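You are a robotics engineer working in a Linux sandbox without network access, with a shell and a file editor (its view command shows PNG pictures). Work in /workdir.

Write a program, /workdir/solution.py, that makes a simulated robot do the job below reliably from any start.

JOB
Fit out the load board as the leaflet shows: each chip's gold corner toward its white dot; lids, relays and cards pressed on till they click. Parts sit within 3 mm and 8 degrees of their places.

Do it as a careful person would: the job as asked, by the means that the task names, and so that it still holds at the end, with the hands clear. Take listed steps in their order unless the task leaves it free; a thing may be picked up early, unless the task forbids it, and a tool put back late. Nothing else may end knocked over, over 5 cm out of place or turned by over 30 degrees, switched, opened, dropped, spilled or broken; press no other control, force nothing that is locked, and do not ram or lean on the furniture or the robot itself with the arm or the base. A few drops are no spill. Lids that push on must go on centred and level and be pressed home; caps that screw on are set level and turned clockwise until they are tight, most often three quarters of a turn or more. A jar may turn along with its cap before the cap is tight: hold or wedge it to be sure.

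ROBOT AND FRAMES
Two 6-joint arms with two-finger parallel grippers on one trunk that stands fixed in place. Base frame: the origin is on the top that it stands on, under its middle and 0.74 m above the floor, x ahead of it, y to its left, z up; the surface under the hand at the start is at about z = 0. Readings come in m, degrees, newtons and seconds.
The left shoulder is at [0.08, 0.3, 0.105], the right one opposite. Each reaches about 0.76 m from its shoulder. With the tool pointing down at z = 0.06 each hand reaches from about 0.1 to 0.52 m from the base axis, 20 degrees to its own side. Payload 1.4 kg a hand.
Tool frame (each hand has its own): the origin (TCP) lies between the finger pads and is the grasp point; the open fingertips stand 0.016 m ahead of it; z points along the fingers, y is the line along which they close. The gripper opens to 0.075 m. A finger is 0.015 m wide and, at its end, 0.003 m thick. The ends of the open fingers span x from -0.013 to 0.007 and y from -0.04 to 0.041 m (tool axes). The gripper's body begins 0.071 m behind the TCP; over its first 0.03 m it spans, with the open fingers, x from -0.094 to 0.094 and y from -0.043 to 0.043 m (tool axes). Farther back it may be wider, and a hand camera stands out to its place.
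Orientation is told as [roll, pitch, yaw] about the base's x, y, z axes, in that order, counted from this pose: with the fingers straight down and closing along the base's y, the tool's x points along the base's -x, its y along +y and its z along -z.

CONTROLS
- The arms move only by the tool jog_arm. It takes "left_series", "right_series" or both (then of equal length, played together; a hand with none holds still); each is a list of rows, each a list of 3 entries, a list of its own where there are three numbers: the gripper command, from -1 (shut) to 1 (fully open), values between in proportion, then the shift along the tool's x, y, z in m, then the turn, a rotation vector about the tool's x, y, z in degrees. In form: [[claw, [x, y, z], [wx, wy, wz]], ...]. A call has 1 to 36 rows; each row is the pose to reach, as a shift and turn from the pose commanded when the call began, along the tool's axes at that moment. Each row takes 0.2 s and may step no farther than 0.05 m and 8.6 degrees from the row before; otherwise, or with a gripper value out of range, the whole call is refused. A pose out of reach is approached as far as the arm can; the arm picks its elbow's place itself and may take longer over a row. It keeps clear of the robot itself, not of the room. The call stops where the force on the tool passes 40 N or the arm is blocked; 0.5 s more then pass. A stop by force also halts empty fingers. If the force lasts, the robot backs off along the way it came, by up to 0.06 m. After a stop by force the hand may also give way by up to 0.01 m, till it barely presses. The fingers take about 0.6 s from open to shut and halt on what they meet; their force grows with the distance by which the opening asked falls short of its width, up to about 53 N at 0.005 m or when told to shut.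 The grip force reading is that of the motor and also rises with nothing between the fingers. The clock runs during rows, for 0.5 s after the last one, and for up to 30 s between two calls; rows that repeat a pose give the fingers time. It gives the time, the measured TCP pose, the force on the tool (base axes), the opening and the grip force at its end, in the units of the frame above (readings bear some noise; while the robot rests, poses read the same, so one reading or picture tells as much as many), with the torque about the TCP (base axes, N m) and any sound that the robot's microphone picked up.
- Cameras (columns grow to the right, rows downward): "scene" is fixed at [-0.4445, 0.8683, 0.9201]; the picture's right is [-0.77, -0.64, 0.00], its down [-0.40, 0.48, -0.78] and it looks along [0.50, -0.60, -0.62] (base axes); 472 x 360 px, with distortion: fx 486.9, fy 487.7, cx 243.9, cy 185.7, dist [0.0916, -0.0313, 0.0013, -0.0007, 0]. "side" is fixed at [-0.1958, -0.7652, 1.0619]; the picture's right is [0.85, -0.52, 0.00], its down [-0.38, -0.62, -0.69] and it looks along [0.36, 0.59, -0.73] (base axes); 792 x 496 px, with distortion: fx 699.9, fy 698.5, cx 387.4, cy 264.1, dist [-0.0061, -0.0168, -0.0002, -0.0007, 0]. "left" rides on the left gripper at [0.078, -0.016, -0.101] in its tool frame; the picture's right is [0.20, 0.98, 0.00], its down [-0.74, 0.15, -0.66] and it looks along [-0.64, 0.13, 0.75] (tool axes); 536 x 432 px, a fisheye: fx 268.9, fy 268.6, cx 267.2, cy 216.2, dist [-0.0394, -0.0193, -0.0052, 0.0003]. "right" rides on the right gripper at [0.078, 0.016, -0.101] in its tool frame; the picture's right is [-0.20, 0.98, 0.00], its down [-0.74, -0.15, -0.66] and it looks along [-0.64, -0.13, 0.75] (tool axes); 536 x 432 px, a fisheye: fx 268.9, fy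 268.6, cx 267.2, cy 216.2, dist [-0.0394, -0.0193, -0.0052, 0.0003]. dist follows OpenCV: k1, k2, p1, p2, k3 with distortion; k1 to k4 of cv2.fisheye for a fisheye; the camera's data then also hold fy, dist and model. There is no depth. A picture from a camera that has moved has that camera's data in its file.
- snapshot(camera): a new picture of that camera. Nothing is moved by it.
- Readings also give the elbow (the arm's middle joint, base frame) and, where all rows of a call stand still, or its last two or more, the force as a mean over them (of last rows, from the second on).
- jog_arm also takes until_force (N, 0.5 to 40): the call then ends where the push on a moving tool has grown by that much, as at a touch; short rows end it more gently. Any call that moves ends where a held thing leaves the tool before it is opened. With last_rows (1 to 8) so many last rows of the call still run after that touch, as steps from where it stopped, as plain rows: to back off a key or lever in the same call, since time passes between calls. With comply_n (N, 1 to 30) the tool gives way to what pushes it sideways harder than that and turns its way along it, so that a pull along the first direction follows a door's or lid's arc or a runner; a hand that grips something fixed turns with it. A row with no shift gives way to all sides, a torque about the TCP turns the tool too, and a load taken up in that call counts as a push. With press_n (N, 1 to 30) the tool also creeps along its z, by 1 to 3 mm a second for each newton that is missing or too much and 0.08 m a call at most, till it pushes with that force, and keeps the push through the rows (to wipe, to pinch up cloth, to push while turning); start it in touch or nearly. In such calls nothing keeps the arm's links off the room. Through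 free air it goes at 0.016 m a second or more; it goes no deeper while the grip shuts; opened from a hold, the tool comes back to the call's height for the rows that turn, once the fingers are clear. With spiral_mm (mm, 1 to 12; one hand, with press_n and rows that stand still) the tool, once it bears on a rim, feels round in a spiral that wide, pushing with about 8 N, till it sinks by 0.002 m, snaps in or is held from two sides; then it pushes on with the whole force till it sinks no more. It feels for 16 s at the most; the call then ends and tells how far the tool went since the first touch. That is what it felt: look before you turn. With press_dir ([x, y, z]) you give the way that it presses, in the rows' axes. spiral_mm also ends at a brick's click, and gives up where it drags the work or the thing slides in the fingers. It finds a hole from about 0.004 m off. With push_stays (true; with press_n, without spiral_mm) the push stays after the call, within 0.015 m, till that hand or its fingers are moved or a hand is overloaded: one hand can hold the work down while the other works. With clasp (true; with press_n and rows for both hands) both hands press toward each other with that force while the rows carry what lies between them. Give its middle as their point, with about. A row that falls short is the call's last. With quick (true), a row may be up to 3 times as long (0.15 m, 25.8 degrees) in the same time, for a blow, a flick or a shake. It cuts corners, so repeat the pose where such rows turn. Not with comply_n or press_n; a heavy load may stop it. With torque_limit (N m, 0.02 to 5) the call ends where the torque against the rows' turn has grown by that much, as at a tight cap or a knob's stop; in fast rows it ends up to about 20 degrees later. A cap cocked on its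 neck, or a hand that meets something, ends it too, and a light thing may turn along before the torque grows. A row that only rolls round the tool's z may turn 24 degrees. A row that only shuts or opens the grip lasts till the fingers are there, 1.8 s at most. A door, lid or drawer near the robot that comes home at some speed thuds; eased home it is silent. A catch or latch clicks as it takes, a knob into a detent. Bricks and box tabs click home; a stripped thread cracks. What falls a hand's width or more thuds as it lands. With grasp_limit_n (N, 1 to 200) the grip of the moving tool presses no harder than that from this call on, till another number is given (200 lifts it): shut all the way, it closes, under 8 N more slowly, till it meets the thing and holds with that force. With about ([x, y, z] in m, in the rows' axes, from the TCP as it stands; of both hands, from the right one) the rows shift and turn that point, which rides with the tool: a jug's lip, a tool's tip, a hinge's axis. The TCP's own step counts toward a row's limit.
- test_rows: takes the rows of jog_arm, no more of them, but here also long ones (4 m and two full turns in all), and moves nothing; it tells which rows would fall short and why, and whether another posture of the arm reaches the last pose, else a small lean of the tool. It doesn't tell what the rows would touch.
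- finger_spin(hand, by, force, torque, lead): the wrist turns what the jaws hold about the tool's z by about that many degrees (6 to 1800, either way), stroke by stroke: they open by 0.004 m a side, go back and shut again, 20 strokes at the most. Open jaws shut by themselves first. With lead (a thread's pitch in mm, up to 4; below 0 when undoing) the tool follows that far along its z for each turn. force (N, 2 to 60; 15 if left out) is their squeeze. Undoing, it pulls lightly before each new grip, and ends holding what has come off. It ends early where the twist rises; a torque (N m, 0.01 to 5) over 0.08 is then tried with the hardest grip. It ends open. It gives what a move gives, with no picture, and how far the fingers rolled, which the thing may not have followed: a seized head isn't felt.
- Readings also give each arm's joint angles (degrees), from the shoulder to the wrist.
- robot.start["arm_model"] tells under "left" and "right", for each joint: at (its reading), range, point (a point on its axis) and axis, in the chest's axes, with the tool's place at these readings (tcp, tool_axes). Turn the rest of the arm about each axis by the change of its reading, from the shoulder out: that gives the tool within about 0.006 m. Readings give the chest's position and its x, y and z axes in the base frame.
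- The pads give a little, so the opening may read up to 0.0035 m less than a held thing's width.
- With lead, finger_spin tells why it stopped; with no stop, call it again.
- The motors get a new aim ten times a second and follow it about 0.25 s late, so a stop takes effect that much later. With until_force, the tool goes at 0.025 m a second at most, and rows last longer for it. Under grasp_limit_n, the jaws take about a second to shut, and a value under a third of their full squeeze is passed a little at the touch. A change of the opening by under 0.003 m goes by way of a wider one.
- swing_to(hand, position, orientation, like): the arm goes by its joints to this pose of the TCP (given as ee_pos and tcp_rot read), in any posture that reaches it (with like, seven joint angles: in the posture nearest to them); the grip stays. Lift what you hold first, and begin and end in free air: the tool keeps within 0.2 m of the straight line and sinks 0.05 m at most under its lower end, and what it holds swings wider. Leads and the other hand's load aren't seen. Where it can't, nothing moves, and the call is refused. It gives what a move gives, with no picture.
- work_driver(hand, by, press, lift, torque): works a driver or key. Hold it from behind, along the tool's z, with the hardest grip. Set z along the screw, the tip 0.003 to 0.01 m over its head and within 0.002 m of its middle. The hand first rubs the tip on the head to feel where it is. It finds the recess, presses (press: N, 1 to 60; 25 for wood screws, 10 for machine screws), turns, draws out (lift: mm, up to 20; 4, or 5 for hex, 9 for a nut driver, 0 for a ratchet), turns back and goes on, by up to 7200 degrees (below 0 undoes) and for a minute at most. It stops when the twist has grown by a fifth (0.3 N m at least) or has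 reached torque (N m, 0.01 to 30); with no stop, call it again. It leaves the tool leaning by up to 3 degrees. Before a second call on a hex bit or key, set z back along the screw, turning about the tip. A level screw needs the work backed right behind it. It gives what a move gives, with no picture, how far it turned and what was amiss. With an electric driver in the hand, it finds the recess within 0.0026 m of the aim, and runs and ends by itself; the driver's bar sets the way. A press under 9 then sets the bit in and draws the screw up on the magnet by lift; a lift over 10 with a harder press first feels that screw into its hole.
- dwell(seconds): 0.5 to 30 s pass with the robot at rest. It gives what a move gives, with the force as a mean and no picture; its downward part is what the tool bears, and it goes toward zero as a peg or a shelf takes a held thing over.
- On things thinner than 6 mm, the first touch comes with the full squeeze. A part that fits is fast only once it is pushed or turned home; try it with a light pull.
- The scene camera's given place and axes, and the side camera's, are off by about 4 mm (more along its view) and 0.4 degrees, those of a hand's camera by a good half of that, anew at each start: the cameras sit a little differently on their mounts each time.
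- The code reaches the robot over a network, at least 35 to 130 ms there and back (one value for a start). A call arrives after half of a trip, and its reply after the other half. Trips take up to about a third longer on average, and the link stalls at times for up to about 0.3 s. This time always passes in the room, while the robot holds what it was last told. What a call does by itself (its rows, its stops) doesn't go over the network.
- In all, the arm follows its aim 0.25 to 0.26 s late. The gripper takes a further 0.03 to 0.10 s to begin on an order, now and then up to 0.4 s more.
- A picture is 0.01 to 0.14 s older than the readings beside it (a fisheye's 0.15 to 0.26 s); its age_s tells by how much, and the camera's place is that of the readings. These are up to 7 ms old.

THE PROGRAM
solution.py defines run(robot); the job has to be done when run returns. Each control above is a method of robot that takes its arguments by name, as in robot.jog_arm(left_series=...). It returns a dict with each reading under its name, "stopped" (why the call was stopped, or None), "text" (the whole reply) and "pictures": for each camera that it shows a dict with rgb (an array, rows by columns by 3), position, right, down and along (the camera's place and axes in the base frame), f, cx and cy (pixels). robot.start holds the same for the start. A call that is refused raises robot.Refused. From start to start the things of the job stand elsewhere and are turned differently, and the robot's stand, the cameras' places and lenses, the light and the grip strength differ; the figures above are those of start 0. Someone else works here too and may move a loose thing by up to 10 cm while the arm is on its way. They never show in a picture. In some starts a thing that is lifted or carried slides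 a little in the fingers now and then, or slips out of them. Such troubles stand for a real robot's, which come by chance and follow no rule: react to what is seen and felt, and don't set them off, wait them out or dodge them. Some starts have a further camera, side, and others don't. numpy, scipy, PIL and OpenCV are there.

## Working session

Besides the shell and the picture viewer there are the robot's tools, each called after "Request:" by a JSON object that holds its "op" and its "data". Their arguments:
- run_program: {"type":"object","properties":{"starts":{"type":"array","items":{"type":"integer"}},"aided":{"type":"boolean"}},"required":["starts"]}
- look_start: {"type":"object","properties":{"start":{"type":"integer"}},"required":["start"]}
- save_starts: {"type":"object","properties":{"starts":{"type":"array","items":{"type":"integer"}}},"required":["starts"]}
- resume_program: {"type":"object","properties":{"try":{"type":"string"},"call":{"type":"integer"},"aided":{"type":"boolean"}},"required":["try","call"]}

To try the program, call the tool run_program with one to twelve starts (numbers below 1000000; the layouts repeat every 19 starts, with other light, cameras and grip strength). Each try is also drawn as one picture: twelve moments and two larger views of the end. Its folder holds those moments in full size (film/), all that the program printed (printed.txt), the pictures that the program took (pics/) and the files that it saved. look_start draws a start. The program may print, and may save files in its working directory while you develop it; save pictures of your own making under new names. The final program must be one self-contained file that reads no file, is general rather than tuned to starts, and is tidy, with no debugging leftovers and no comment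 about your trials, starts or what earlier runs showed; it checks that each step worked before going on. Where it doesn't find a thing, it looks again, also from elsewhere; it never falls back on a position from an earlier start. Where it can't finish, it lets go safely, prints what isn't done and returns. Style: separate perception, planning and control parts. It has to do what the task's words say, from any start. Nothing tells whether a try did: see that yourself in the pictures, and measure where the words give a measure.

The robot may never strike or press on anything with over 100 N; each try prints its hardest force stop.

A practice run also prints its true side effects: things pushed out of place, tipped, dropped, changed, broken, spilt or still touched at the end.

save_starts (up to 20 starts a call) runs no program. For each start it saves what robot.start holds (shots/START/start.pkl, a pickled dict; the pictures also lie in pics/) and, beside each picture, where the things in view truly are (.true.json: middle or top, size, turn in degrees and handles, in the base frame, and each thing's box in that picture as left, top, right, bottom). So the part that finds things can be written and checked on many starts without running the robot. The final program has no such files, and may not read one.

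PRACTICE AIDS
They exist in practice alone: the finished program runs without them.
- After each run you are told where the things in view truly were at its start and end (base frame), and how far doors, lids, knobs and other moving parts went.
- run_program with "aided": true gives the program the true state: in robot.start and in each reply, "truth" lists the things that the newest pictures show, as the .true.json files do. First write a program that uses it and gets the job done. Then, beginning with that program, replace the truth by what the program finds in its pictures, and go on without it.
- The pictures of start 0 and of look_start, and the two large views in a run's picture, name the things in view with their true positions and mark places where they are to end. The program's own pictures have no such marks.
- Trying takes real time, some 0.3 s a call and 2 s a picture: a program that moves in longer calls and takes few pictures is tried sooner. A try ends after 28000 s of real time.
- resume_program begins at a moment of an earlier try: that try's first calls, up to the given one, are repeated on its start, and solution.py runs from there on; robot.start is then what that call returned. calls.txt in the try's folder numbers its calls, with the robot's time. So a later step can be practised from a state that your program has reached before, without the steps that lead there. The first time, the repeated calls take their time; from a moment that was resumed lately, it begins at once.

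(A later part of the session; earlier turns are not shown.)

```bash
cd /workdir; cat src/c_kit.py; cat dev/k5.py dev/vw.py dev/harness.py
```

```text
from b_robot import *


# ======================================================================================================================
# The kit and the leaflet's steps
# ======================================================================================================================
# The board's frame lies in the middle of its top, x away from the robot. A part's frame lies in the middle of its
# underside and is parallel to the board's when the part is seated.

BOARD_SIZE, BASE_SIZE = np.array([123.5, 249.5]), np.array([133.3, 261.0])
BOARD_TOP, TRAY_TOP = 14.3, 14.0
SITE_X, SITES_Y, PIN_Y, PIN_TOP = -26.0, (44.0, -44.0), 22.0, 30.0
SOCKET_X, SOCKETS_Y, SOCKET_TOP = 40.0, (57.0, 19.0, -19.0, -57.0), 8.3
SLOTS_Y, SLOT_TOP, SLOT_SIDE = (108.0, -108.0), 11.5, 5.95
HANDLE_MIDDLE, CARD_LEAN = 41.7, 82.3
PLUG_LENGTH, RELAY_HEIGHT = 8.4, 29.8
TRAY_SLOTS = ((74, 42), (74, -42))
TRAY_HOLES = ((26, 60), (26, -60))
TRAY_POCKETS = ((-72, 60), (-72, 20), (-72, -20), (-72, -60))
TRAY_PEDESTALS, PEDESTAL_TOP = ((-18, 24), (-18, -24)), 22.0


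def board_shape():
    shape = Shape(3.0)
    shape.solid(0, 0, *BOARD_SIZE, -3.6, 0)
    shape.rectangle(0, 0, 0, *BOARD_SIZE)
    shape.solid(0, 0, *BASE_SIZE, -BOARD_TOP, -3.6)
    shape.rectangle(0, 0, -3.6, *BASE_SIZE)
    for y in SITES_Y:
        shape.rectangle(SITE_X, y, 0, 22.1, 22.1)
        shape.rectangle(SITE_X, y, 0, 44.6, 58.8, drawn=True)
        shape.circle(SITE_X - 28, y + 25.1, 0, 3.1)
        for side in (-1, 1):
            shape.rod(SITE_X, y + side * PIN_Y, 2.5, 0, PIN_TOP)
    for y in SOCKETS_Y:
        shape.box(SOCKET_X, y, 17.95, 22.8, 0, SOCKET_TOP)
        shape.rectangle(SOCKET_X, y, SOCKET_TOP, 8.6, 14.85)
    for y in SLOTS_Y:
        shape.box(0, y, 67.7, 2 * SLOT_SIDE, 0, SLOT_TOP)
        shape.rectangle(0, y, SLOT_TOP, 56.7, 3.0)
    return shape


def tray_shape():
    shape = Shape(3.5)
    shape.box(0, 0, 183.6, 163.6, 0, TRAY_TOP)
    for x, y in TRAY_SLOTS:
        shape.rectangle(x, y, TRAY_TOP, 2.6, 58)
    for x, y in TRAY_HOLES:
        shape.circle(x, y, TRAY_TOP, 9.7)
    for x, y in TRAY_POCKETS:
        shape.rectangle(x, y, TRAY_TOP, 9.5, 15.5)
    for x, y in TRAY_PEDESTALS:
        shape.solid(x, y, 16, 16, TRAY_TOP, PEDESTAL_TOP - 0.5)
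    return shape


def with_pin_holes(shape, top):
    for side in (-1, 1):
        shape.circle(0, side * PIN_Y, top, 2.8)
    return shape


def block_shape():
    shape = Shape(1.8)
    shape.box(0, 0, 41.75, 55.9, 0.15, 9.8)
    shape.box(0, 0, 19.75, 19.75, 9.8, 16.55)
    return with_pin_holes(shape, 9.8)


def nest_shape():
    shape, (wide, long, top, floor, pocket, mouth, channel) = Shape(1.8), (20.93, 27.93, 12.8, 3.66, 13.95, 15.74, 10.92)
    shape.solid(0, 0, 2 * wide, 2 * long, 0.3, floor)
    shape.rectangle(0, 0, 0.3, 2 * wide, 2 * long)
    shape.rectangle(0, 0, floor, 21.5, 21.5)
    for side in (-1, 1):
        shape.solid(0, side * (long + pocket + 1) / 2, 2 * wide, long - pocket - 1, 0.3, top)
        rim, foot = ([(wide, channel), (inner, channel), (inner, inner), (-inner, inner), (-inner, channel), (-wide, channel)]
                     for inner in (mouth, pocket))
        shape.loop([(x, side * y, top) for x, y in [(wide, long), *rim, (-wide, long)]])
        for start, end in zip(foot, foot[1:]):
            shape.line((start[0], side * start[1], floor), (end[0], side * end[1], floor))
        shape.line((side * wide, -channel, floor), (side * wide, channel, floor))
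        for end in (-1, 1):
            shape.solid(end * (pocket + wide) / 2, side * (channel + long) / 2, wide - pocket, long - channel, 0.3, top)
            shape.line((end * wide, side * long, 0.3), (end * wide, side * long, top))
            shape.line((end * wide, side * channel, floor), (end * wide, side * channel, top))
    return with_pin_holes(shape, top)


def chip_shape():
    shape = Shape(1.5)
    for size, bottom, top, edge in ((26.9, 0, 1.5, 0), (25.55, 1.5, 5, 5)):
        shape.solid(0, 0, size, size, bottom, top)
        shape.rectangle(0, 0, edge, size, size)
    shape.rectangle(4.0, -1.4, 5, 8.5, 19.4)
    shape.line((-1.05, 12.7, 5), (-12.7, 1.05, 5))
    return shape


def lid_shape():
    shape = Shape(1.8)
    shape.box(0, 0, 41.8, 56.0, 0.3, 8.7)
    shape.circle(0, 0, 8.7, 9.33)
    return with_pin_holes(shape, 8.7)


def sink_shape():
    shape = Shape(1.5)
    shape.cylinder(0, 0, 16.05, 11.9, 28)
    shape.rod(0, 0, 8.5, 0, 11.9)
    return shape


def relay_shape():
    shape = Shape(1.5)
    shape.box(0, 0, 15.6, 20.6, PLUG_LENGTH, RELAY_HEIGHT)
    shape.box(0, 0, 7.6, 13.6, 0, PLUG_LENGTH)
    shape.plug = np.vstack([lattice((-3.8, 3.8), (-4.5, -1.5, 1.5, 4.5), (2, 4, 6)), lattice((-1.6, 1.6), (-6.8, 6.8), (2, 4, 6)),
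                            lattice((-1.8, 0, 1.8), (-4.5, -1.5, 1.5, 4.5), [0])])
    return shape


def card_shape():
    shape = Shape(1.8)
    shape.box(0, 0, 55.9, 10.5, 36.35, 47)
    shape.box(0, 0, 56, 1.6, 0, 36.35)
    for x, y in lattice((-12.1, 12.1), (-1.5, 1.5)):
        shape.box(x, y, 12.8, 1.35, 16.8, 28)
        rim = np.vstack([lattice((-1, 1), [0], (-0.7, 0, 0.7)), lattice(np.linspace(-0.7, 0.7, 5), [0], (-1, 1))])
        shape.inlay(rim * (8.0, 0, 7.4) + (x, 0.55 * y, 22.4), rim * (5.0, 0, 4.0) + (x, 1.47 * y, 22.4))
    return shape


def finger_shape():
    """The outlines of the open fingers, in the tool frame."""
    shape = Shape(3.0)
    for side in (-1, 1):
        for ends in ((TIP_INNER, TIP_OUTER), (TIP_OUTER, KNUCKLE), (KNUCKLE, FINGER_SHOULDER), (TIP_BACK, FINGER_BACK),
                     (TIP_INNER, FINGER_FRONT)):
            shape.line(*finger_points(ends, side, FULL_OPENING))
    return shape


BOARD, TRAY, FINGERS = board_shape(), tray_shape(), finger_shape()

# A way to hold a part: the jaws close along its y turned by heading, on two faces of that width and length that reach
# from bottom to top. Of two ways, the one with the lower cost is preferred.
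Hold = namedtuple("Hold", "heading width length bottom top cost")

# symmetry: how many turns about z leave the part the same. lies: the ways it may lie on the table, likeliest first.
# homes: its places on the tray. entry: the height over the board at which it meets its seat's rim or pins.
# bore: the radius of a hole through its middle.
Kind = namedtuple("Kind", "name colour shape symmetry lies homes holds entry clicks bore", defaults=(0.0,))
Step = namedtuple("Step", "name kind seat base")

UPRIGHT, OVERTURNED, ON_SIDE, ON_END = np.eye(4), turn_x(180), turn_y(90), turn_x(90)
ROUND = 12


def plate(name, colour, shape, top, clicks):
    return Kind(name, colour, shape, 2, (UPRIGHT, OVERTURNED, ON_SIDE, ON_END), (),
                (Hold(0, 56, 42, 0, top, 0.0), Hold(90, 42, 56, 0, top, 0.2)), PIN_TOP, clicks)


def relay(colour):
    return Kind(colour + " relay", colour, relay_shape(), 2, (UPRIGHT, ON_SIDE, ON_END, OVERTURNED),
                tuple(shift(x, y, 6) for x, y in TRAY_POCKETS),
                (Hold(0, 21, 16, 13, 30, 0.0), Hold(90, 16, 21, 13, 30, 0.0)), SOCKET_TOP, True)


def card(colour):
    return Kind(colour + " card", colour + " or brass", card_shape(), 2, (turn_x(CARD_LEAN), OVERTURNED, ON_SIDE),
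                tuple(shift(x, y, 4.5) @ turn_z(90) for x, y in TRAY_SLOTS),
                (Hold(90, 56, 10.5, 36.4, 47, 0.0), Hold(0, 10.5, 56, 36.4, 47, 4.0)), SLOT_TOP, True)


BLOCK = plate("contact block", "tan", block_shape(), 10, False)
NEST = plate("chip nest", "blue", nest_shape(), 13, False)._replace(holds=(Hold(0, 56, 42, 0, 13, 0.0),))
LID = plate("socket lid", "black", lid_shape(), 9, True)._replace(bore=9.3)
CHIP = Kind("chip", "black or gold", chip_shape(), 1, (UPRIGHT, OVERTURNED),
            tuple(shift(x, y, PEDESTAL_TOP) @ turn_z(heading) for x, y in TRAY_PEDESTALS for heading in (0, 90, 180, 270)),
            (Hold(0, 27, 27, -2.5, 5, 0.0), Hold(90, 27, 27, -2.5, 5, 0.0)), 23.0, False)
SINK = Kind("heat sink", "white", sink_shape(), ROUND, (UPRIGHT, OVERTURNED, ON_SIDE),
            tuple(shift(x, y, 4) for x, y in TRAY_HOLES),
            tuple(Hold(heading, 32, 8, 12, 28, 0.0) for heading in range(0, 180, 30)), 32.0, False)
RELAYS = ORANGE_RELAY, WHITE_RELAY = relay("orange"), relay("white")
CARDS = (card("red"), card("yellow"))


def leaflet_steps():
    """The steps in the leaflet's order; a step's base is the step that it builds on."""
    steps, below = [], (None, None)
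    for kind, height in ((BLOCK, 0.0), (NEST, 10.0), (CHIP, 16.8), (LID, 23.0), (SINK, 22.0)):
        names = [f"{kind.name} on site {number}" for number in (1, 2)]
        steps += [Step(name, kind, shift(SITE_X, y, height), base) for name, y, base in zip(names, SITES_Y, below)]
        below = names
    for number, (kind, y) in enumerate(zip((ORANGE_RELAY, WHITE_RELAY, ORANGE_RELAY, ORANGE_RELAY), SOCKETS_Y), 1):
        steps.append(Step(f"{kind.name} in K{number}", kind, shift(SOCKET_X, y, 0.3), None))
    for number, (kind, y) in enumerate(zip(CARDS, SLOTS_Y), 1):
        steps.append(Step(f"{kind.name} in J{number}", kind, shift(0, y, 1.5), None))
    return steps


STEPS = leaflet_steps()
KINDS = list({step.kind.name: step.kind for step in STEPS}.values())


def is_small(kind):
    return kind.shape.radius() < 28


def twins(kind):
    """The turns that leave a part the same."""
    return [turn_z(360 * index / kind.symmetry) for index in range(kind.symmetry)]


def resting(kind, turn, x, y, floor=0.0):
    """The pose of a part that lies turned in this way with its middle over a spot."""
    place = turn @ pose(position=-kind.shape.middle())
    return shift(x, y, floor + 0.15 - apply(place, kind.shape.vertices())[:, 2].min()) @ place
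from rs import *
import collections
OUT=[]
for f in sorted(glob.glob('/workdir/ck/02[78]*_survey@*')+glob.glob('/workdir/ck/03*_survey@*')):
    job=load(f);cell=job.cell;cal=cell.calibration;sv=job.survey;run=os.path.basename(f).split('_survey')[0]
    order={h:''.join('x' if v in sv.sighted else '.' for v in sv.views if v.hand==h) for h in SIDES}
    print(run,cell.board[:2,3].round(),cell.hands,order,[ (s.hand[0]) for s in cal.sightings][:14].count('r'))
from harness import *
import json,re,functools
@functools.lru_cache(None)
def snaps(run):
    d=f'/workdir/runs/{run}';fs=sorted([f for f in glob.glob(d+'/pics/*.json') if not os.path.basename(f).startswith('000') and 'true' not in f],key=lambda f:int(os.path.basename(f).split('_')[0]))
    out={};w={'l':75,'r':75};k=0;last=None
    for l in open(d+'/trace.txt'):
        p=l.split()
        if p[1]=='snap':
            if k<len(fs): out[int(p[0])]=(fs[k],w[last[0]] if last else 75,last)
            k+=1
        else: w[p[3]]=float(re.search(r' w (\S+)',l)[1]);last=(p[3],eval(re.search(r' P (\[.*?\])',l)[1]))
    return out
@functools.lru_cache(3)
def job_at(run,tag): return load(sorted(glob.glob(f'/workdir/ck/{run}_{tag}@*'))[0])
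def view_at(run,call,cal):
    f,w,last=snaps(run)[call];p=json.load(open(f));hand='left' if 'left' in os.path.basename(f) else 'right'
    p['rgb']=cv2.imread(f[:-5]+'.png')[:,:,::-1]
    axes=Rotation.from_matrix(np.array([p['right'],p['down'],p['along']]).T).as_matrix()
    tool=pose(axes,1000*np.array(p['position']))@invert(cal.given_mounts[hand])
    assert norm(tool[:3,3]-last[1])<3,(tool[:3,3],last)
    v=cal.locate(View(p,hand,inverse_kinematics(hand,tool),0,w));c=table_colour(v);v.table_colour=TABLE_RGB if c is None else c
    return v
def sheet_of(items,cols=6,z=3.,box=230):
    from viz import sheet
    ims=[]
    for name,view,S,T in items:
        c=view.project(apply(T,S.middle()));A=np.array([[z,0,box/2-z*c[0]],[0,z,box/2-z*c[1]]]);im=cv2.warpAffine(view.rgb[:,:,::-1].copy(),A,(box,box),flags=cv2.INTER_CUBIC);im=np.ascontiguousarray((255*(im/255.)**.7).astype(np.uint8))
        for q in view.project(apply(T,visible_edges(view,S,T)[0])): cv2.circle(im,tuple(np.round((A@[*q,1])*8).astype(int)),6,(0,255,0),-1,cv2.LINE_AA,3)
        if len(S.plug):
            for q in view.project(apply(T,S.plug[in_sight(view,S,T,S.plug)])): cv2.circle(im,tuple(np.round((A@[*q,1])*8).astype(int)),9,(255,0,255),-1,cv2.LINE_AA,3)
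        cv2.putText(im,name,(3,14),0,.42,(0,255,255));ims.append(im)
    sheet(ims,cols,'sv')
import os;os.environ['OMP_NUM_THREADS']=os.environ['OPENBLAS_NUM_THREADS']='1'
import sys,time,pickle,io,copyreg,glob;sys.path[:0]=['/workdir/src','/workdir/dev']
import importlib,builtins;builtins.NCALL=0
TOP=importlib.import_module(sorted(os.path.basename(f)[:-3] for f in glob.glob('/workdir/src/*.py'))[-1]);globals().update({k:v for k,v in vars(TOP).items() if not k.startswith('__')})
np.set_printoptions(precision=2,suppress=True,linewidth=170)
NAMED={**{'K'+k.name:k for k in KINDS},**{'S'+k.name:k.shape for k in KINDS},**{'T'+s.name:s for s in STEPS},'board':BOARD,'tray':TRAY}
IDS={id(v):k for k,v in NAMED.items()}
class Proxy:
    def __init__(s,robot): s.r=robot;s.start=robot.start;s.Refused=robot.Refused;s.n=0;s.last=robot.start;s.truth=[];s.time=robot.start['time']
    def __getattr__(s,name):
        f=getattr(s.r,name)
        def g(**k):
            if s.n>1000: print('DEV CAP');raise SystemExit
            s.n+=1;s.last=f(**k);s.time=s.last.get('time',s.time)
            r=s.last
            if name!='snapshot':
                h=k.get('hand') or ('left' if 'left_series' in k else 'right')
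                tx=[l for l in r['text'].split('\n') if not l.startswith(('left_','right_','chest','time')) and 'joints allow' not in l]
                with open('trace.txt','a') as o: print(s.n,s.time,name[:3],h[0],len(k.get(h+'_series',[])),{a:b for a,b in k.items() if 'series' not in a and name=='jog_arm'} or '',r[h+'_joint angles'],'P',[round(1000*x) for x in r[h+'_ee_pos']],'F',r[h+'_wrist_force'],'M',r[h+'_moment'],'w',round(1000*r[h+'_width'],1),*[t[:150] for t in tx],file=o)
            else:
                with open('trace.txt','a') as o: print(s.n,'snap',[l for l in r['text'].split('\n') if 'heard' in l] or '',file=o)
            builtins.NCALL=s.n
            if 'truth' in s.last and name=='snapshot': s.truth=s.last['truth']
            return s.last
        return g
def _mkview(d):
    v=View.__new__(View);v.__dict__.update(d);v.rgb=cv2.imread(v.rgb) if isinstance(v.rgb,str) else cv2.imdecode(v.rgb,1);v.locate(v.tool,invert(v.tool)@v.camera);return v
class P(pickle.Pickler):
    def persistent_id(s,o): return 'robot' if isinstance(o,Proxy) else IDS.get(id(o))
    def reducer_override(s,o):
        if isinstance(o,View):
            import hashlib;d=dict(o.__dict__);n='/workdir/ck/views/'+hashlib.md5(o.rgb.tobytes()).hexdigest()+'.png'
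            if not os.path.exists(n): cv2.imwrite(n,o.rgb)
            d['rgb']=n;d['zones']=None;return _mkview,(d,)
        if isinstance(o,Surroundings):
            import zlib;return _mksu,(zlib.compress(pickle.dumps(o.__dict__),1),)
        return NotImplemented
def _mksu(b):
    import zlib;o=Surroundings.__new__(Surroundings);o.__dict__.update(pickle.loads(zlib.decompress(b)));return o
def dump(o,name):
    with open(name,'wb') as f: P(f).dump(o)
def load(name,robot=None):
    class U(pickle.Unpickler):
        def persistent_load(s,k): return robot if k=='robot' else NAMED[k]
    return U(open(name,'rb')).load()
def checkpoint(job,tag,step=None):
    robot=job.cell.arms['left'].robot;run=os.path.basename(os.getcwd())
    if step is not None:
        nm={'chip':'set-up chip','red card':'red plug-in card','yellow card':'yellow plug-in card'}.get(step.kind.name,step.kind.name);c=apply(job.cell.board@step.seat,step.kind.shape.middle())
        ts=[t for t in robot.truth if t['name']==nm]
        if ts: t=min(ts,key=lambda t:norm(np.array(t['centre'])*1000-c));log(' TRUTH',(np.array(t['centre'])*1000-c).round(),t['yaw'],t['tilt'],t.get('foot_top_z'))
    os.makedirs('/workdir/ck/views',exist_ok=True);job.calls=robot.n;dump(job,f'/workdir/ck/{run}_{tag}@{robot.time}.pkl');log(f'CK {tag} call {robot.n} t {robot.time} cpu {time.process_time():.0f}')
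def restore(robot):
    st=robot.start
    if st['time']<1: return None
    s=os.getcwd().split('start')[-1];fs=sorted(glob.glob(f'/workdir/ck/*_start{s}_*@*.pkl'))[::-1]
    d=[abs(float(f.split('@')[1][:-4])-st['time']) for f in fs];f=fs[int(np.argmin(d))]
    log('restored',os.path.basename(f),round(min(d),2));return load(f,robot)
def dev_run(robot,hook=None):
    robot=Proxy(robot);job=restore(robot)
    if job is None: job=Job(robot)
    elif isinstance(job,Survey): s=job;job=Job.__new__(Job);job.survey=s;job.cell=s.cell;s.decoys=[];s.cell.felt=[];s.cell.mishaps={h:[] for h in SIDES};job.calls={'0':52,'1':54,'9':53,'4':43}[os.getcwd().split('start')[-1]];[setattr(p,'detours',0) for p in s.cell.loose]
    robot.n=getattr(job,'calls',0)
    if hook: return hook(job,robot)
    job.work();job.finish()
def log(*a):
    with open('log.txt','a') as f: print(*[round(x,2) if isinstance(x,float) else x for x in a],'#%d'%NCALL,file=f)
def show(name,view,*things,z=2.0,box=500,at=None):
    """overlay picture; things = (shape,pose,others,held)"""
    c=view.project(apply(things[0][1],things[0][0].middle()) if at is None else at)
    A=np.array([[z,0,box/2-z*c[0]],[0,z,box/2-z*c[1]]]);im=cv2.warpAffine(view.rgb[:,:,::-1].copy(),A,(box,box),flags=cv2.INTER_CUBIC);im=(255*(im/255.)**.7).astype(np.uint8)
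    for S,T,others,held in things:
        pts=visible_edges(view,S,T,others,held)
        if len(pts[0])>3:
            e=find_edges(view,T,pts,2)
            for q,r in zip(e.pixels,abs(e.offsets).min(1)): cv2.circle(im,tuple(np.round((A@[*q,1])*8).astype(int)),6,((255,255,0) if held else (0,255,0)) if r<.7 else (0,0,255),-1,cv2.LINE_AA,3)
    im=np.ascontiguousarray(im);cv2.putText(im,name,(5,18),0,.55,(0,255,255));show.n+=1;cv2.imwrite('s%03d_%s.jpg'%(show.n,name.replace(' ','_')),im,[1,88])
show.n=0
import builtins;builtins.log=log;builtins.checkpoint=checkpoint;builtins.show=show;builtins.tw=lambda T:tw(T)
def tw(T): return to_twist(T)/TWIST_UNITS
def keep(name,o):
    os.makedirs('/workdir/ck/keep',exist_ok=True);dump(o,f'/workdir/ck/keep/{os.path.basename(os.getcwd())}_{NCALL:04d}_{name}.pkl')
def truth(robot,kind):
    nm={'chip':'set-up chip','red card':'red plug-in card','yellow card':'yellow plug-in card'}.get(kind.name,kind.name)
    return [([round(1000*x) for x in t['centre']],t['yaw'],t['tilt']) for t in robot.truth if t['name']==nm]
builtins.keep=keep;builtins.truth=truth
def why(e):
    import traceback
    return repr(e) if isinstance(e,(Stopped,Lost)) else 'BUG '+''.join(traceback.format_exception(e))
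builtins.why=why
```

```bash
cd /workdir; head -60 runs/038_start104/log.txt | cut -c1-260; python dev/k5.py | tail -9; cat runs/038_start104/printed.txt | tail -5
```

```text
 find chip [(1.34, [433.0, 228.0, 3.0], 1.0), (1.27, [425.0, 198.0, 4.0], 1.0)] #49
 find heat sink [(1.06, [735.0, 504.0, 14.0], 1.0), (0.92, [735.0, 616.0, 14.0], 1.0)] #49
 find orange relay [(2.52, [398.0, 42.0, 15.0], 1.0), (2.3, [412.0, 92.0, 14.0], 1.0)] #49
 find white relay [(1.1, [696.0, 450.0, 10.0], -0.0)] #49
 find red card [] #49
 find yellow card [] #49
CK survey call 49 t 108.6 cpu 58 #49
contact block on site 1 at [ 84. 529.   9.] left 0.6 ('final', 0, 0, 56, 72) #49
 inspect 0.68 [-1.79  3.87  0.67  1.29  0.39  2.44] #53
TROUBLE Lost('the contact block is not where it was seen') [([421, 323, 9], 132.0, 0), ([52, 477, 9], 60.0, 0)] #53
 find contact block [(1.93, [48.0, 460.0, 10.0], 1.0)] #57
contact block on site 1 at [ 48. 460.  10.] left 1.0 ('final', 8, 8, 42, 58) #57
 inspect 2.46 [-0.56  0.95 -0.07  0.26 -0.01 -0.34] #60
 down [ 0.35 -0.47  0.38 -0.07 -0.12 -0.15] #62
 closed 41.1 [ 0.28 -0.78  0.26 -0.18 -0.03 -0.05] #63
  held 2.23 0 [-0.41 -0.22 -0.04  0.05 -0.02 -0.01] #66
  board fit 0.89 623 #66
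  board [-0.92  0.37  0.2   0.28  0.47 -0.16] #66
  now [-0.25 -0.44 32.12] 0.16 #67
  held 2.24 0 [-0.02 -0.02  0.03  0.03 -0.01  0.01] #68
  board fit 0.89 608 #68
  board [ 0.43  0.36 -0.03 -0.06 -0.03  0.22] #68
  now [ 0.53  0.38 31.7 ] 0.2 #69
  now [-0.93  0.23 31.76] 0.51 #70
  now [-0.41 -0.44 31.89] 0.23 #71
  in [ 0.45  0.33 21.33] 30.0 [0.1, -0.9, 1.2] #72
  home [ 0.14 -0.66 -0.44] [1.7, 0.3, 4.6] #73
  released [ 0.03 -0.67 -0.34] False #76
  board fit 0.85 746 #77
 SEAT contact block on site 1 2.46 [ 0.27  0.22 -0.12 -0.39 -0.42  0.34] #77
 TRUTH [-3.  1. -1.] -90.0 0 [0.013, 0.03] #77
CK 0 call 77 t 187.4 cpu 67 #77
contact block on site 2 at [423. 322.   9.] left 2.1 ('final', 23, 23, 56, 72) #77
 inspect 2.15 [ 0.77  0.35 -0.57 -0.04  0.34  0.14] #80
 down [ 0.79  0.12  0.87  0.2  -0.02  0.28] #83
 closed 54.8 [ 1.03 -0.13  0.89  0.36  0.19  0.21] #84
  held 2.18 0 [-0.05 -0.23 -0.33 -0.01  0.99  0.04] #87
  board fit 0.88 797 #87
  board [-0.02 -0.18  0.06  0.08 -0.11  0.17] #87
  now [-1.41  0.68 31.  ] 0.38 #88
  now [ 0.49  0.72 31.53] 0.42 #89
  held 2.21 0 [ 0.07 -0.06 -0.08 -0.    0.06  0.04] #90
  board fit 0.88 790 #90
  board [ 0.38  0.48  0.12  0.04 -0.09  0.15] #90
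  in [-0.04  0.46 20.59] 30.0 [0.0, -0.5, 2.0] #91
  home [-0.08  0.21  0.36] [0.5, 0.0, 6.2] #92
  released [-0.08  0.15  0.46] False #95
  board fit 0.85 948 #96
 SEAT contact block on site 2 2.12 [-1.06 -0.24  1.06 -0.13 -0.08  0.09] #96
 TRUTH [-3.  1. -1.] 90.0 0 [0.013, 0.03] #96
CK 1 call 96 t 215.9 cpu 69 #96
chip nest on site 1 at [421. 486.   7.] left 0.6 ('final', 7, 8, 56, 72) #96
 inspect 2.42 [ 0.66 -0.02 -1.46 -0.27  0.05 -0.36] #99
 down [ 0.24  0.25  0.44 -0.1   0.05 -0.13] #102
 closed 55.1 [ 0.22  0.34  0.44 -0.11  0.05 -0.22] #103
  held 2.16 0 [ 0.05 -0.09 -0.69  0.04 -0.24 -0.11] #106
  board fit 0.88 848 #106
  board [ 0.23 -0.22  0.04 -0.13 -0.2   0.01] #106
  now [-0.38 -0.43 22.17] 0.43 #107
  held 2.22 0 [-0.03 -0.01 -0.04 -0.04 -0.18 -0.  ] #108
035_start89 [287. -74.] ['right', 'left'] {'left': 'xxxxxxx...', 'right': 'xxxxxxx....'} 7
038_start100 [296. 278.] ['right', 'left'] {'left': 'xxxxxxx.....', 'right': '.xxxxxx...'} 6
038_start104 [293. 174.] ['right', 'left'] {'left': 'xxxxxxx....', 'right': '.xxxxx....'} 5
038_start105 [294. 173.] ['right', 'left'] {'left': 'xxxxxxxx.....', 'right': '.xxxxxx..'} 6
038_start109 [281. 374.] ['left'] {'left': 'xxx.xxx..........', 'right': ''} 0
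038_start110 [306. 171.] ['right', 'left'] {'left': 'xxxxxxx......', 'right': '.xxxxxx..'} 6
038_start112 [294. 375.] ['left'] {'left': 'xxxxxxxxx...x.....', 'right': ''} 0
038_start95 [284.  74.] ['right', 'left'] {'left': 'xxxxxxx....', 'right': 'xxxxxxx....'} 7
038_start99 [280. 380.] ['left'] {'left': 'xxxxxxx.....x....', 'right': ''} 0
Not done: chip on site 1, chip on site 2, socket lid on site 1, socket lid on site 2, heat sink on site 1, heat sink on site 2, orange relay in K4, red card in J1, yellow card in J2
```

```bash
cd /workdir; cat src/j_grasps.py src/j_touches.py
```

```text
from i_motion import *


# ======================================================================================================================
# Planning: grips, and moves of parts
# ======================================================================================================================

PAD_POINTS = lattice(np.arange(-8, 6), [0], np.arange(1.5, 16))
GRIP_SLIDES = lattice(np.arange(-6, 6.1, 1.5), [0], np.arange(-7, 7.1, 0.75))
TIP_CLEARANCE, LEAST_OVERLAP, STEEPEST = 1.2, 30, 56
RELEASE_GAP, LIFT = 6.0, 24.0
SLIGHT_TILT, SPRING_BACK = 16.0, 5.0
LEAST_GRIP_COST, GOOD_PLAN, DETOUR_COST, HARD_PICK = 0.35, 1.5, 1.5, 4.5
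SKEWS = [turn_z(turn) @ turn_x(roll) @ turn_y(lean) for turn, roll, lean in sorted(
    lattice((0, -15, 15, -30, 30), (0, -14, 14), (0, -14, 14))[1:], key=norm)]

# The corners on and round the board in which a card's foot may be set, with y pointing out of the wall.
WALLS = ([turn_z(turn) @ shift(y=SLOTS_Y[0] + SLOT_SIDE) for turn in (0, 180)]
         + [turn_z(turn) @ shift(y=BASE_SIZE[1] / 2, z=-BOARD_TOP) for turn in (0, 180)]
         + [turn_z(turn) @ shift(x, BASE_SIZE[0] / 2, -BOARD_TOP) for turn in (90, -90) for x in (-90, 0, 90)])

# frame: the tool's pose in the part's frame. skew: the turn that the closing jaws give the part, in its own frame.
Grip = namedtuple("Grip", "frame hold")
Move = namedtuple("Move", "cost hand grip opening goal skew final", defaults=(np.eye(4), False))


def lean_of(tool):
    """The angle between the fingers and straight down."""
    return np.degrees(np.arccos(np.clip(-tool[2, 2], -1, 1)))


def centred_grips(kind):
    """The grips with the pads on the middles of two faces, at all tilts about the line of closing."""
    return [Grip(shift(z=(hold.bottom + hold.top) / 2) @ turn_z(hold.heading + flip) @ turn_y(tilt) @ pose(TOOL_DOWN)
                 @ pose(position=-PAD_MIDDLE), hold)
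            for hold in kind.holds for flip in (0, 180) for tilt in np.arange(-180, 180, 7.5)]


def look_pose(tool):
    """Where the hand waits over a part to look at it."""
    return shift(z=18) @ tool @ shift(z=-32)


def tilt_of(frame):
    """By how much the fingers point aside from straight down a card that they hold by the ends of its handle."""
    return np.degrees(np.arctan2(frame[1, 2], -frame[2, 2])) if abs(frame[0, 1]) > 0.9 else 0.0


def swivelled(frame, share=1.0):
    """Such a grip, turned a share of the way to where the fingers point straight down the card."""
    return shift(z=HANDLE_MIDDLE) @ turn_x(-share * tilt_of(frame)) @ shift(z=-HANDLE_MIDDLE) @ frame


def swivel_way(wall, frame, shares):
    """Tool poses that lean a card's foot into the corner under a wall, and swivel the card in the fingers about it."""
    tilt = tilt_of(frame)
    foot = wall @ shift(z=1.5) @ turn_z(0 if tilt > 0 else 180)
    return [foot @ turn_x(min(share - 1, 0) * tilt / 2) @ swivelled(frame, share) for share in shares]


def rise_over(terrain, kind, place):
    """How far a part has to be lifted to be clear of all that is round it."""
    return LIFT - 8 - min(0, terrain.clearance(apply(place, kind.shape.outline()), 12))


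def posture_cost(space, tools, opening):
    """The strain of taking these tool poses, or infinity if one is out of reach or the hand's bulk is in the way."""
    cost = 0.0
    for tool in tools:
        joints = space.joints(tool)
        margin = min(joint_margin(joints), joints[2] - JOINT_LOW[2] - 5)
        room = space.bulk_clearance(joints, tool, opening) if margin > 1.5 else -1
        if room < 0:
            return np.inf
        cost = max(cost, max(0, 12 - margin) / 8 + max(0, 10 - room) / 10 + max(0, 45 - joints[2]) / 50)
    return cost + space.bad_luck(tools[0])


def swivel_cost(space, kind, wall, frame):
    """How hard it is to swivel a card against a wall."""
    shares = (0, 0.35, 0.7, 1 + SPRING_BACK / abs(tilt_of(frame)))
    outline, width = kind.shape.outline(), kind.holds[0].width
    way = swivel_way(wall, frame, shares)
    points = [apply(tool, np.vstack([finger_skin(width), apply(invert(swivelled(frame, share)), outline[outline[:, 2] > 20])]))
              for tool, share in zip(way, shares)]
    floor = apply(wall, lattice(np.linspace(-34, 34, 7), (6, 14, 22), [2]))
    if space.terrain.clearance(np.vstack(points), 4) < 4 or space.terrain.clearance(floor, 1) < 0:
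        return np.inf
    return posture_cost(space, way + [shift(z=LIFT + 6) @ way[0], shift(z=LIFT) @ way[-1]], width)


def best_wall(space, kind, frame):
    """The cost of swivelling a card at the wall that suits its grip best, and that wall in the board's frame."""
    best = (np.inf, None)
    for index, wall in enumerate(WALLS):
        if best[0] > 0.1 * index:
            best = min(best, (0.1 * index + swivel_cost(space, kind, space.calibration.board @ wall, frame), wall),
                       key=lambda option: option[0])
    return best


def finger_room(terrain, tool, openings, margins):
    """For each slide of the grip, the widest of the margins that the fingers' ends keep from things, or zero."""
    skin = np.vstack([finger_skin(opening) for opening in openings])
    points = apply(tool, skin[skin[:, 2] > -25] + GRIP_SLIDES[:, None])
    return np.max([margin * (terrain.clearance(points, margin) >= TIP_CLEARANCE) for margin in margins], 0)


def overlap_cost(grip):
    """For each slide of the grip, how poorly the pads cover the faces."""
    hold = grip.hold
    points = apply(turn_z(-hold.heading) @ grip.frame, PAD_POINTS + GRIP_SLIDES[:, None])[..., [0, 2]]
    points -= (0, (hold.bottom + hold.top) / 2)
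    half = np.array([hold.length, hold.top - hold.bottom]) / 2
    covered = np.clip(half + 0.5 - abs(points), 0, 1).prod(-1)
    area = covered.sum(1)
    off_centre = abs((points * covered[..., None]).sum(1) / (area[:, None] + 1e-6)) @ (0.12, 0.06)
    overhang = np.maximum(0, -points[..., 1].min(1) - half[1] + TIP_CLEARANCE)
    return np.where(area < LEAST_OVERLAP, np.inf, 60 / (area + 1e-6) + off_centre + 0.25 * overhang)


def stages(kind, spot, lies):
    """The poses in which a part may be set down at a spot."""
    return [resting(kind, turn_z(heading) @ lie, *spot[:2]) for lie in lies for heading in range(0, 360, 45)
            if heading < 360 / kind.symmetry or abs(lie[2, 2]) < 0.99]


def placing_cost(space, kind, grip, place):
    """How hard it is to bring a part that is held in a certain way to a place."""
    tool = shift(z=2) @ place @ grip.frame
    if lean_of(tool) > STEEPEST + 8:
        return np.inf
    tools = [tool, shift(z=rise_over(space.terrain, kind, place)) @ tool]
    return (lean_of(tool) / 28) ** 2 + posture_cost(space, tools, grip.hold.width + RELEASE_GAP)


def refuge(space, kind, grip, spots):
    """A good pose close by in which to set a held part down, or None. A card may be left to lie down from a lean."""
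    lies = list(enumerate(kind.lies[:3]))
    if kind in CARDS:
        lies = [((CARD_LEAN - lean) / 15, turn_x(side * lean)) for lean in (CARD_LEAN, 50, 35) for side in (1, -1)]
    best, limit = None, 10.0
    for remoteness, spot in zip(itertools.count(0, 0.4), spots):
        for drawback, lie in lies:
            for place in stages(kind, spot, [lie]) if remoteness + drawback < limit else ():
                cost = remoteness + drawback + placing_cost(space, kind, grip, place)
                if cost < limit:
                    best, limit = place, cost
    return best


def settled(kind, place):
    """The pose that a part takes when it is let go: a card with its foot on the table lies down."""
    if kind not in CARDS or place[2, 3] > 3:
        return place
    place = max((place @ twin for twin in twins(kind)), key=lambda twin: twin[2, 1])
    return place @ turn_x(CARD_LEAN - np.degrees(np.arctan2(place[2, 1], place[2, 2])))


class Stance:
    """A pose at which a part is taken or set down, and how hard it is to get there with each grip."""

    def __init__(self, planner, place, taking):
        self.planner, self.pose, self.taking = planner, place, taking
        self.rise = rise_over(planner.terrain, planner.kind, place)
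        leans = np.degrees(np.arccos(np.clip(-planner.directions @ place[2, :3], -1, 1)))
        self.lean_costs = np.where(leans < STEEPEST, (leans / (45 if taking else 28)) ** 2, np.inf)
        self.strains = {}

    def tool(self, frame):
        return self.pose @ frame

    def strain(self, hand, number):
        if (hand, number) not in self.strains:
            grip = self.planner.grips[number]
            tool = shift(z=2) @ self.tool(grip.frame)
            passage = [tool, shift(z=self.rise + 4) @ tool] + [look_pose(tool)] * self.taking
            self.strains[hand, number] = posture_cost(self.planner.spaces[hand], passage, grip.hold.width + 12)
        return self.strains[hand, number]


class SlotStance(Stance):
    """A card's seat. A card that is held aslant is first swivelled in the fingers, best with its face toward the camera."""

    def __init__(self, planner, place):
        super().__init__(planner, place, False)
        tilts = np.array([abs(tilt_of(grip.frame)) for grip in planner.grips])
        edge_on = np.array([abs(apply(grip.frame, CAMERA_BALLS[1])[1]) < 40 for grip in planner.grips])
        swivel_costs = np.where(tilts < 2 * STEEPEST - 10, 0.3 + (tilts / 100) ** 2 + 2.5 * edge_on, np.inf)
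        self.lean_costs, self.risks = np.where(tilts > SLIGHT_TILT, swivel_costs, self.lean_costs), {}

    def tool(self, frame):
        return self.pose @ (swivelled(frame) if abs(tilt_of(frame)) > SLIGHT_TILT else frame)

    def strain(self, hand, number):
        frame, strain, swivels = self.planner.grips[number].frame, super().strain(hand, number), self.planner.swivels
        if strain == np.inf or abs(tilt_of(frame)) <= SLIGHT_TILT:
            return strain
        space, key = self.planner.spaces[hand], (hand, number)
        if key not in swivels:
            swivels[key] = best_wall(space, self.planner.kind, frame)[0]
        if key not in self.risks:
            askew = [shift(z=rise) @ self.pose @ swivelled(frame, 1 + error / tilt_of(frame))
                     for error in (-7, 7) for rise in (2, self.rise)]
            self.risks[key] = min(posture_cost(space, askew, self.planner.grips[number].hold.width + 12), strain + 2)
        return max(strain, self.risks[key]) + swivels[key]


class FreeAir:
    """A stance that suits every grip."""

    pose, lean_costs = None, 0.0

    @staticmethod
    def tool(frame):
        return shift(z=900) @ frame

    @staticmethod
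    def strain(hand, number):
        return 0.0


class Planner:
    """Finds how to take one part where it lies and bring it to a seat."""

    def __init__(self, spaces, kind, place, seat):
        self.spaces, self.kind = spaces, kind
        self.terrain = next(iter(spaces.values())).terrain
        self.grips, self.swivels = centred_grips(kind), {}
        self.directions = np.array([grip.frame[:3, 2] for grip in self.grips])
        self.start = Stance(self, place, True)
        self.seats = [SlotStance(self, seat @ twin) if kind in CARDS else Stance(self, seat @ twin, False)
                      for twin in twins(kind)[:2]]
        self.pick_cost = self.cost_of_taking(self.start)
        self.direct = self.best_move(self.start, self.seats) if self.pick_cost < np.inf else None

    def fitted(self, hand, grip, start, goal):
        """Slides a grip to where it holds best while the fingers have room at both ends of the move."""
        width, best = grip.hold.width, Move(np.inf, hand, grip, 0, goal.pose)
        room = finger_room(self.terrain, goal.tool(grip.frame), (width, width + RELEASE_GAP), (1, 2, 3))
        costs = grip.hold.cost + overlap_cost(grip) + np.array([np.inf, 0.5, 0.2, 0])[room]
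        for gap, gap_cost in ((16, 0), (10, 0.3), (6, 0.8)):
            if costs.min() + gap_cost < best.cost:
                room = finger_room(self.terrain, start.tool(grip.frame), (width + 2, width + gap), (1, 2, 3))
                total = costs + gap_cost + np.array([np.inf, 1.2, 0.4, 0])[room]
                if total.min() < best.cost:
                    slid = grip._replace(frame=grip.frame @ pose(position=GRIP_SLIDES[total.argmin()]))
                    best = Move(total.min(), hand, slid, width + gap, goal.pose)
        return best

    def best_move(self, start, goals, limit=np.inf):
        """The cheapest move under the limit from one stance to any of the others, or None."""
        best = None
        for bound, number, index in sorted((cost, number, index) for index, goal in enumerate(goals)
                                           for number, cost in enumerate(start.lean_costs + goal.lean_costs)):
            if bound + LEAST_GRIP_COST >= limit:
                break
            goal = goals[index]
            first, second = (goal, start) if goal in self.seats else (start, goal)
            strain, hand = min((first.strain(hand, number) + second.strain(hand, number)
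                                if first.strain(hand, number) < limit else np.inf, hand) for hand in self.spaces)
            if bound + strain + LEAST_GRIP_COST < limit:
                move = self.fitted(hand, self.grips[number], start, goal)
                if bound + strain + move.cost < limit:
                    limit = bound + strain + move.cost
                    best = move._replace(cost=limit, final=goal in self.seats)
        return best

    def cost_of_taking(self, stance):
        move = self.best_move(stance, [FreeAir])
        return move.cost if move else np.inf

    def promise(self):
        """A rough cost by which to choose among like parts."""
        return self.direct.cost if self.direct else 10 + min(self.pick_cost, 10)

    def useful_lies(self):
        """A card is only ever laid flat, and any other part stays upright if it is."""
        return self.kind.lies[:1 if self.kind in CARDS or self.start.pose[2, 2] > 0.9 else 3]

    def by_stage(self, groups, limit):
        """The first move of the cheapest way under the limit that leads over one of the stages, or None."""
        best, patience = None, 3
        for group in groups:
            if limit < GOOD_PLAN or not patience:
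                break
            for stage in group:
                onward = self.best_move(Stance(self, stage, True), self.seats, limit - LEAST_GRIP_COST / 2)
                there = onward and self.best_move(self.start, [Stance(self, stage, False)], 2 * (limit - onward.cost))
                if there:
                    best, limit = there, onward.cost + there.cost / 2
            patience -= limit < np.inf
        return best

    def stepping_stones(self, spot):
        """The stages at a spot from which the part can be taken up again and put down the right way up, with the cost."""
        righted = [Stance(self, stage, False) for stage in stages(self.kind, spot, self.kind.lies[:1])]
        onward = [(self.best_move(Stance(self, stage, True), righted, 2 * HARD_PICK), stage)
                  for stage in stages(self.kind, spot, self.useful_lies())]
        return [(move.cost, Stance(self, stage, False)) for move, stage in onward if move]

    def fetching(self, spots):
        """A move that just brings a part nearer or turns it round, if need be with jaws that meet it askew, or None."""
        middle, stones = pose(position=self.kind.shape.middle()), {}
        for turn in [np.eye(4)] + (SKEWS if is_small(self.kind) else []):
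            skew = middle @ turn @ invert(middle)
            start, best, limit, patience = Stance(self, self.start.pose @ skew, True), None, 3 * HARD_PICK, 4
            for index, spot in enumerate(spots if self.cost_of_taking(start) < np.inf else ()):
                if patience and index not in stones:
                    stones[index] = self.stepping_stones(spot)
                for onward, stone in stones[index] if patience else ():
                    move = self.best_move(start, [stone], limit - onward)
                    if move:
                        best, limit = move._replace(skew=skew), move.cost + onward
                patience = max(0, patience - (best is not None))
            if best:
                return best
        return None

    def next_move(self, spots, perches, detours):
        """The part's next move, into its seat or to a spot or perch on the way there, or None."""
        move = self.direct
        if self.pick_cost < np.inf:
            groups = [perches] + [stages(self.kind, spot, self.useful_lies()) for spot in spots]
            move = self.by_stage(groups, move.cost - DETOUR_COST * (1 + detours) if move else np.inf) or move
        return move or self.fetching(spots)
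from j_grasps import *


# ======================================================================================================================
# Planning: pressing and dragging with the fingertips
# ======================================================================================================================

FINGERTIP = np.array([TIP_INNER, TIP_OUTER, (-8.5, 0, 15), (-8.5, 2.7, 15), TIP_BACK])
DRAGS = np.array([length * np.array([cos(heading), sin(heading), 0])
                  for length in (35, 65, 95) for heading in range(0, 360, 30)])

# tool: the tool's pose when the fingertips touch the part. way: how far they then draw it.
Touch = namedtuple("Touch", "cost hand tool opening way")


def orientations(leans):
    """Tool orientations with the fingers leaning by these angles, to all sides."""
    return [turn_z(side) @ turn_y(lean) @ turn_z(heading - side) @ pose(TOOL_DOWN)
            for lean in leans for side in range(0, 360 if lean else 1, 30) for heading in range(0, 360, 30)]


def touching(orientation, point, opening):
    """The tool pose that sets the fingers' lowest corners on a point."""
    corners = apply(orientation, np.vstack([finger_points(FINGERTIP, side, opening) for side in (-1, 1)]))
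    return pose(position=point - corners[corners[:, 2] < corners[:, 2].min() + 1.2].mean(0)) @ orientation


def touch_cost(space, tools, opening):
    skin = finger_skin(opening)
    if min(space.terrain.clearance(apply(tool, skin[skin[:, 2] > -25]), 2) for tool in tools) < TIP_CLEARANCE:
        return np.inf
    return (lean_of(tools[0]) / 30) ** 2 + posture_cost(space, tools + [shift(z=LIFT) @ tool for tool in tools], opening)


def plan_press(spaces, kind, place):
    """How to press straight down on a part that stands in its seat, or None."""
    top = apply(place, (0, 0, kind.shape.vertices()[:, 2].max()))
    opening = 2 * kind.bore + 8 if kind.bore else 0.0
    for leans in ((0,), (10, 20)):
        tools = [touching(orientation, top, opening) for orientation in orientations(leans)]
        options = [Touch(touch_cost(space, [tool], opening), hand, tool, opening, np.zeros(3))
                   for hand, space in spaces.items() for tool in tools]
        best = min(options, key=lambda touch: touch.cost)
        if best.cost < np.inf:
            return best
    return None


def top_points(kind, place):
    """A few points on a lying part's highest faces, well apart and away from their rims."""
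    own = Terrain(np.zeros(MAP_CELLS.shape[:2]), [(kind.shape, place)])
    middle = apply(place, kind.shape.middle())
    points = middle + flat_offsets(30, 1.5)
    points[:, 2] = own.height(points)
    level = own.height(points[:, None] + flat_offsets(4, 4) * 1.1).min(1) > points[:, 2].max() - 1.5
    points = points[level & (norm((points - middle)[:, :2]) >= (kind.bore and kind.bore + 5))]
    chosen, spacing = [], 4 if is_small(kind) else 16
    for point in points[np.argsort(norm(points - middle))]:
        if all(norm(point - other) > spacing for other in chosen):
            chosen.append(point)
    return chosen


def slides_freely(terrain, kind, place, way):
    """Whether a part meets nothing on a way that it does not already rest on."""
    outline = apply(place, kind.shape.outline())
    allowed = np.maximum(terrain.height(outline, 5), np.maximum(3, outline[:, 2] - 2))
    return all((terrain.height(outline + share * way, 3) <= allowed).all() for share in np.linspace(0.15, 1.1, 9))


def plan_drag(planner, spots):
    """How to draw a part that is hard to take to where it is easier, or None."""
    kind, place, spaces = planner.kind, planner.start.pose, planner.spaces
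    starts = [Touch(touch_cost(space, [tool], 0.0), hand, tool, 0.0, None)
              for point in top_points(kind, place) for hand, space in spaces.items()
              if norm(point - arm_base(hand)) < 640
              for tool in (touching(orientation, point, 0.0) for orientation in orientations((0, 14, 26, 35, 42)))]
    starts = sorted((touch for touch in starts if touch.cost < np.inf), key=lambda touch: touch.cost)

    def hardship(way):
        there = pose(position=way) @ place
        astray = min((norm((spot - there[:3, 3])[:2]) for spot in spots), default=0.0)
        return min(planner.cost_of_taking(Stance(planner, there, True)), 2 * HARD_PICK) + astray / 150 + norm(way) / 200

    ways = [way for way in DRAGS if starts and slides_freely(planner.terrain, kind, place, way)]
    best, limit = None, hardship(np.zeros(3)) + 0.3
    for cost, way in sorted(((hardship(way), way) for way in ways), key=lambda option: option[0]):
        for touch in starts[:60]:
            if cost + touch.cost / 4 >= limit:
                break
            tools = [pose(position=share * way) @ touch.tool for share in (0, 0.55, 1.1)]
            total = cost + touch_cost(spaces[touch.hand], tools, 0.0) / 4
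            if total < limit:
                best, limit = touch._replace(cost=total, way=way), total
    return best


def plan_action(planner, spots, tray, detours):
    """The next move or drag of a part, or None."""
    if not (planner.direct or planner.best_move(FreeAir, planner.seats)):
        return None
    homes = [tray @ home for home in CHIP.homes] if planner.kind is CHIP and tray is not None else []
    perches = [place for place in homes if planner.terrain.height(place[:3, 3]) < PEDESTAL_TOP + 2]
    drag = plan_drag(planner, spots) if HARD_PICK < planner.pick_cost < np.inf and detours < 3 else None
    return drag or planner.next_move(spots, perches, detours) or plan_drag(planner, spots)
```

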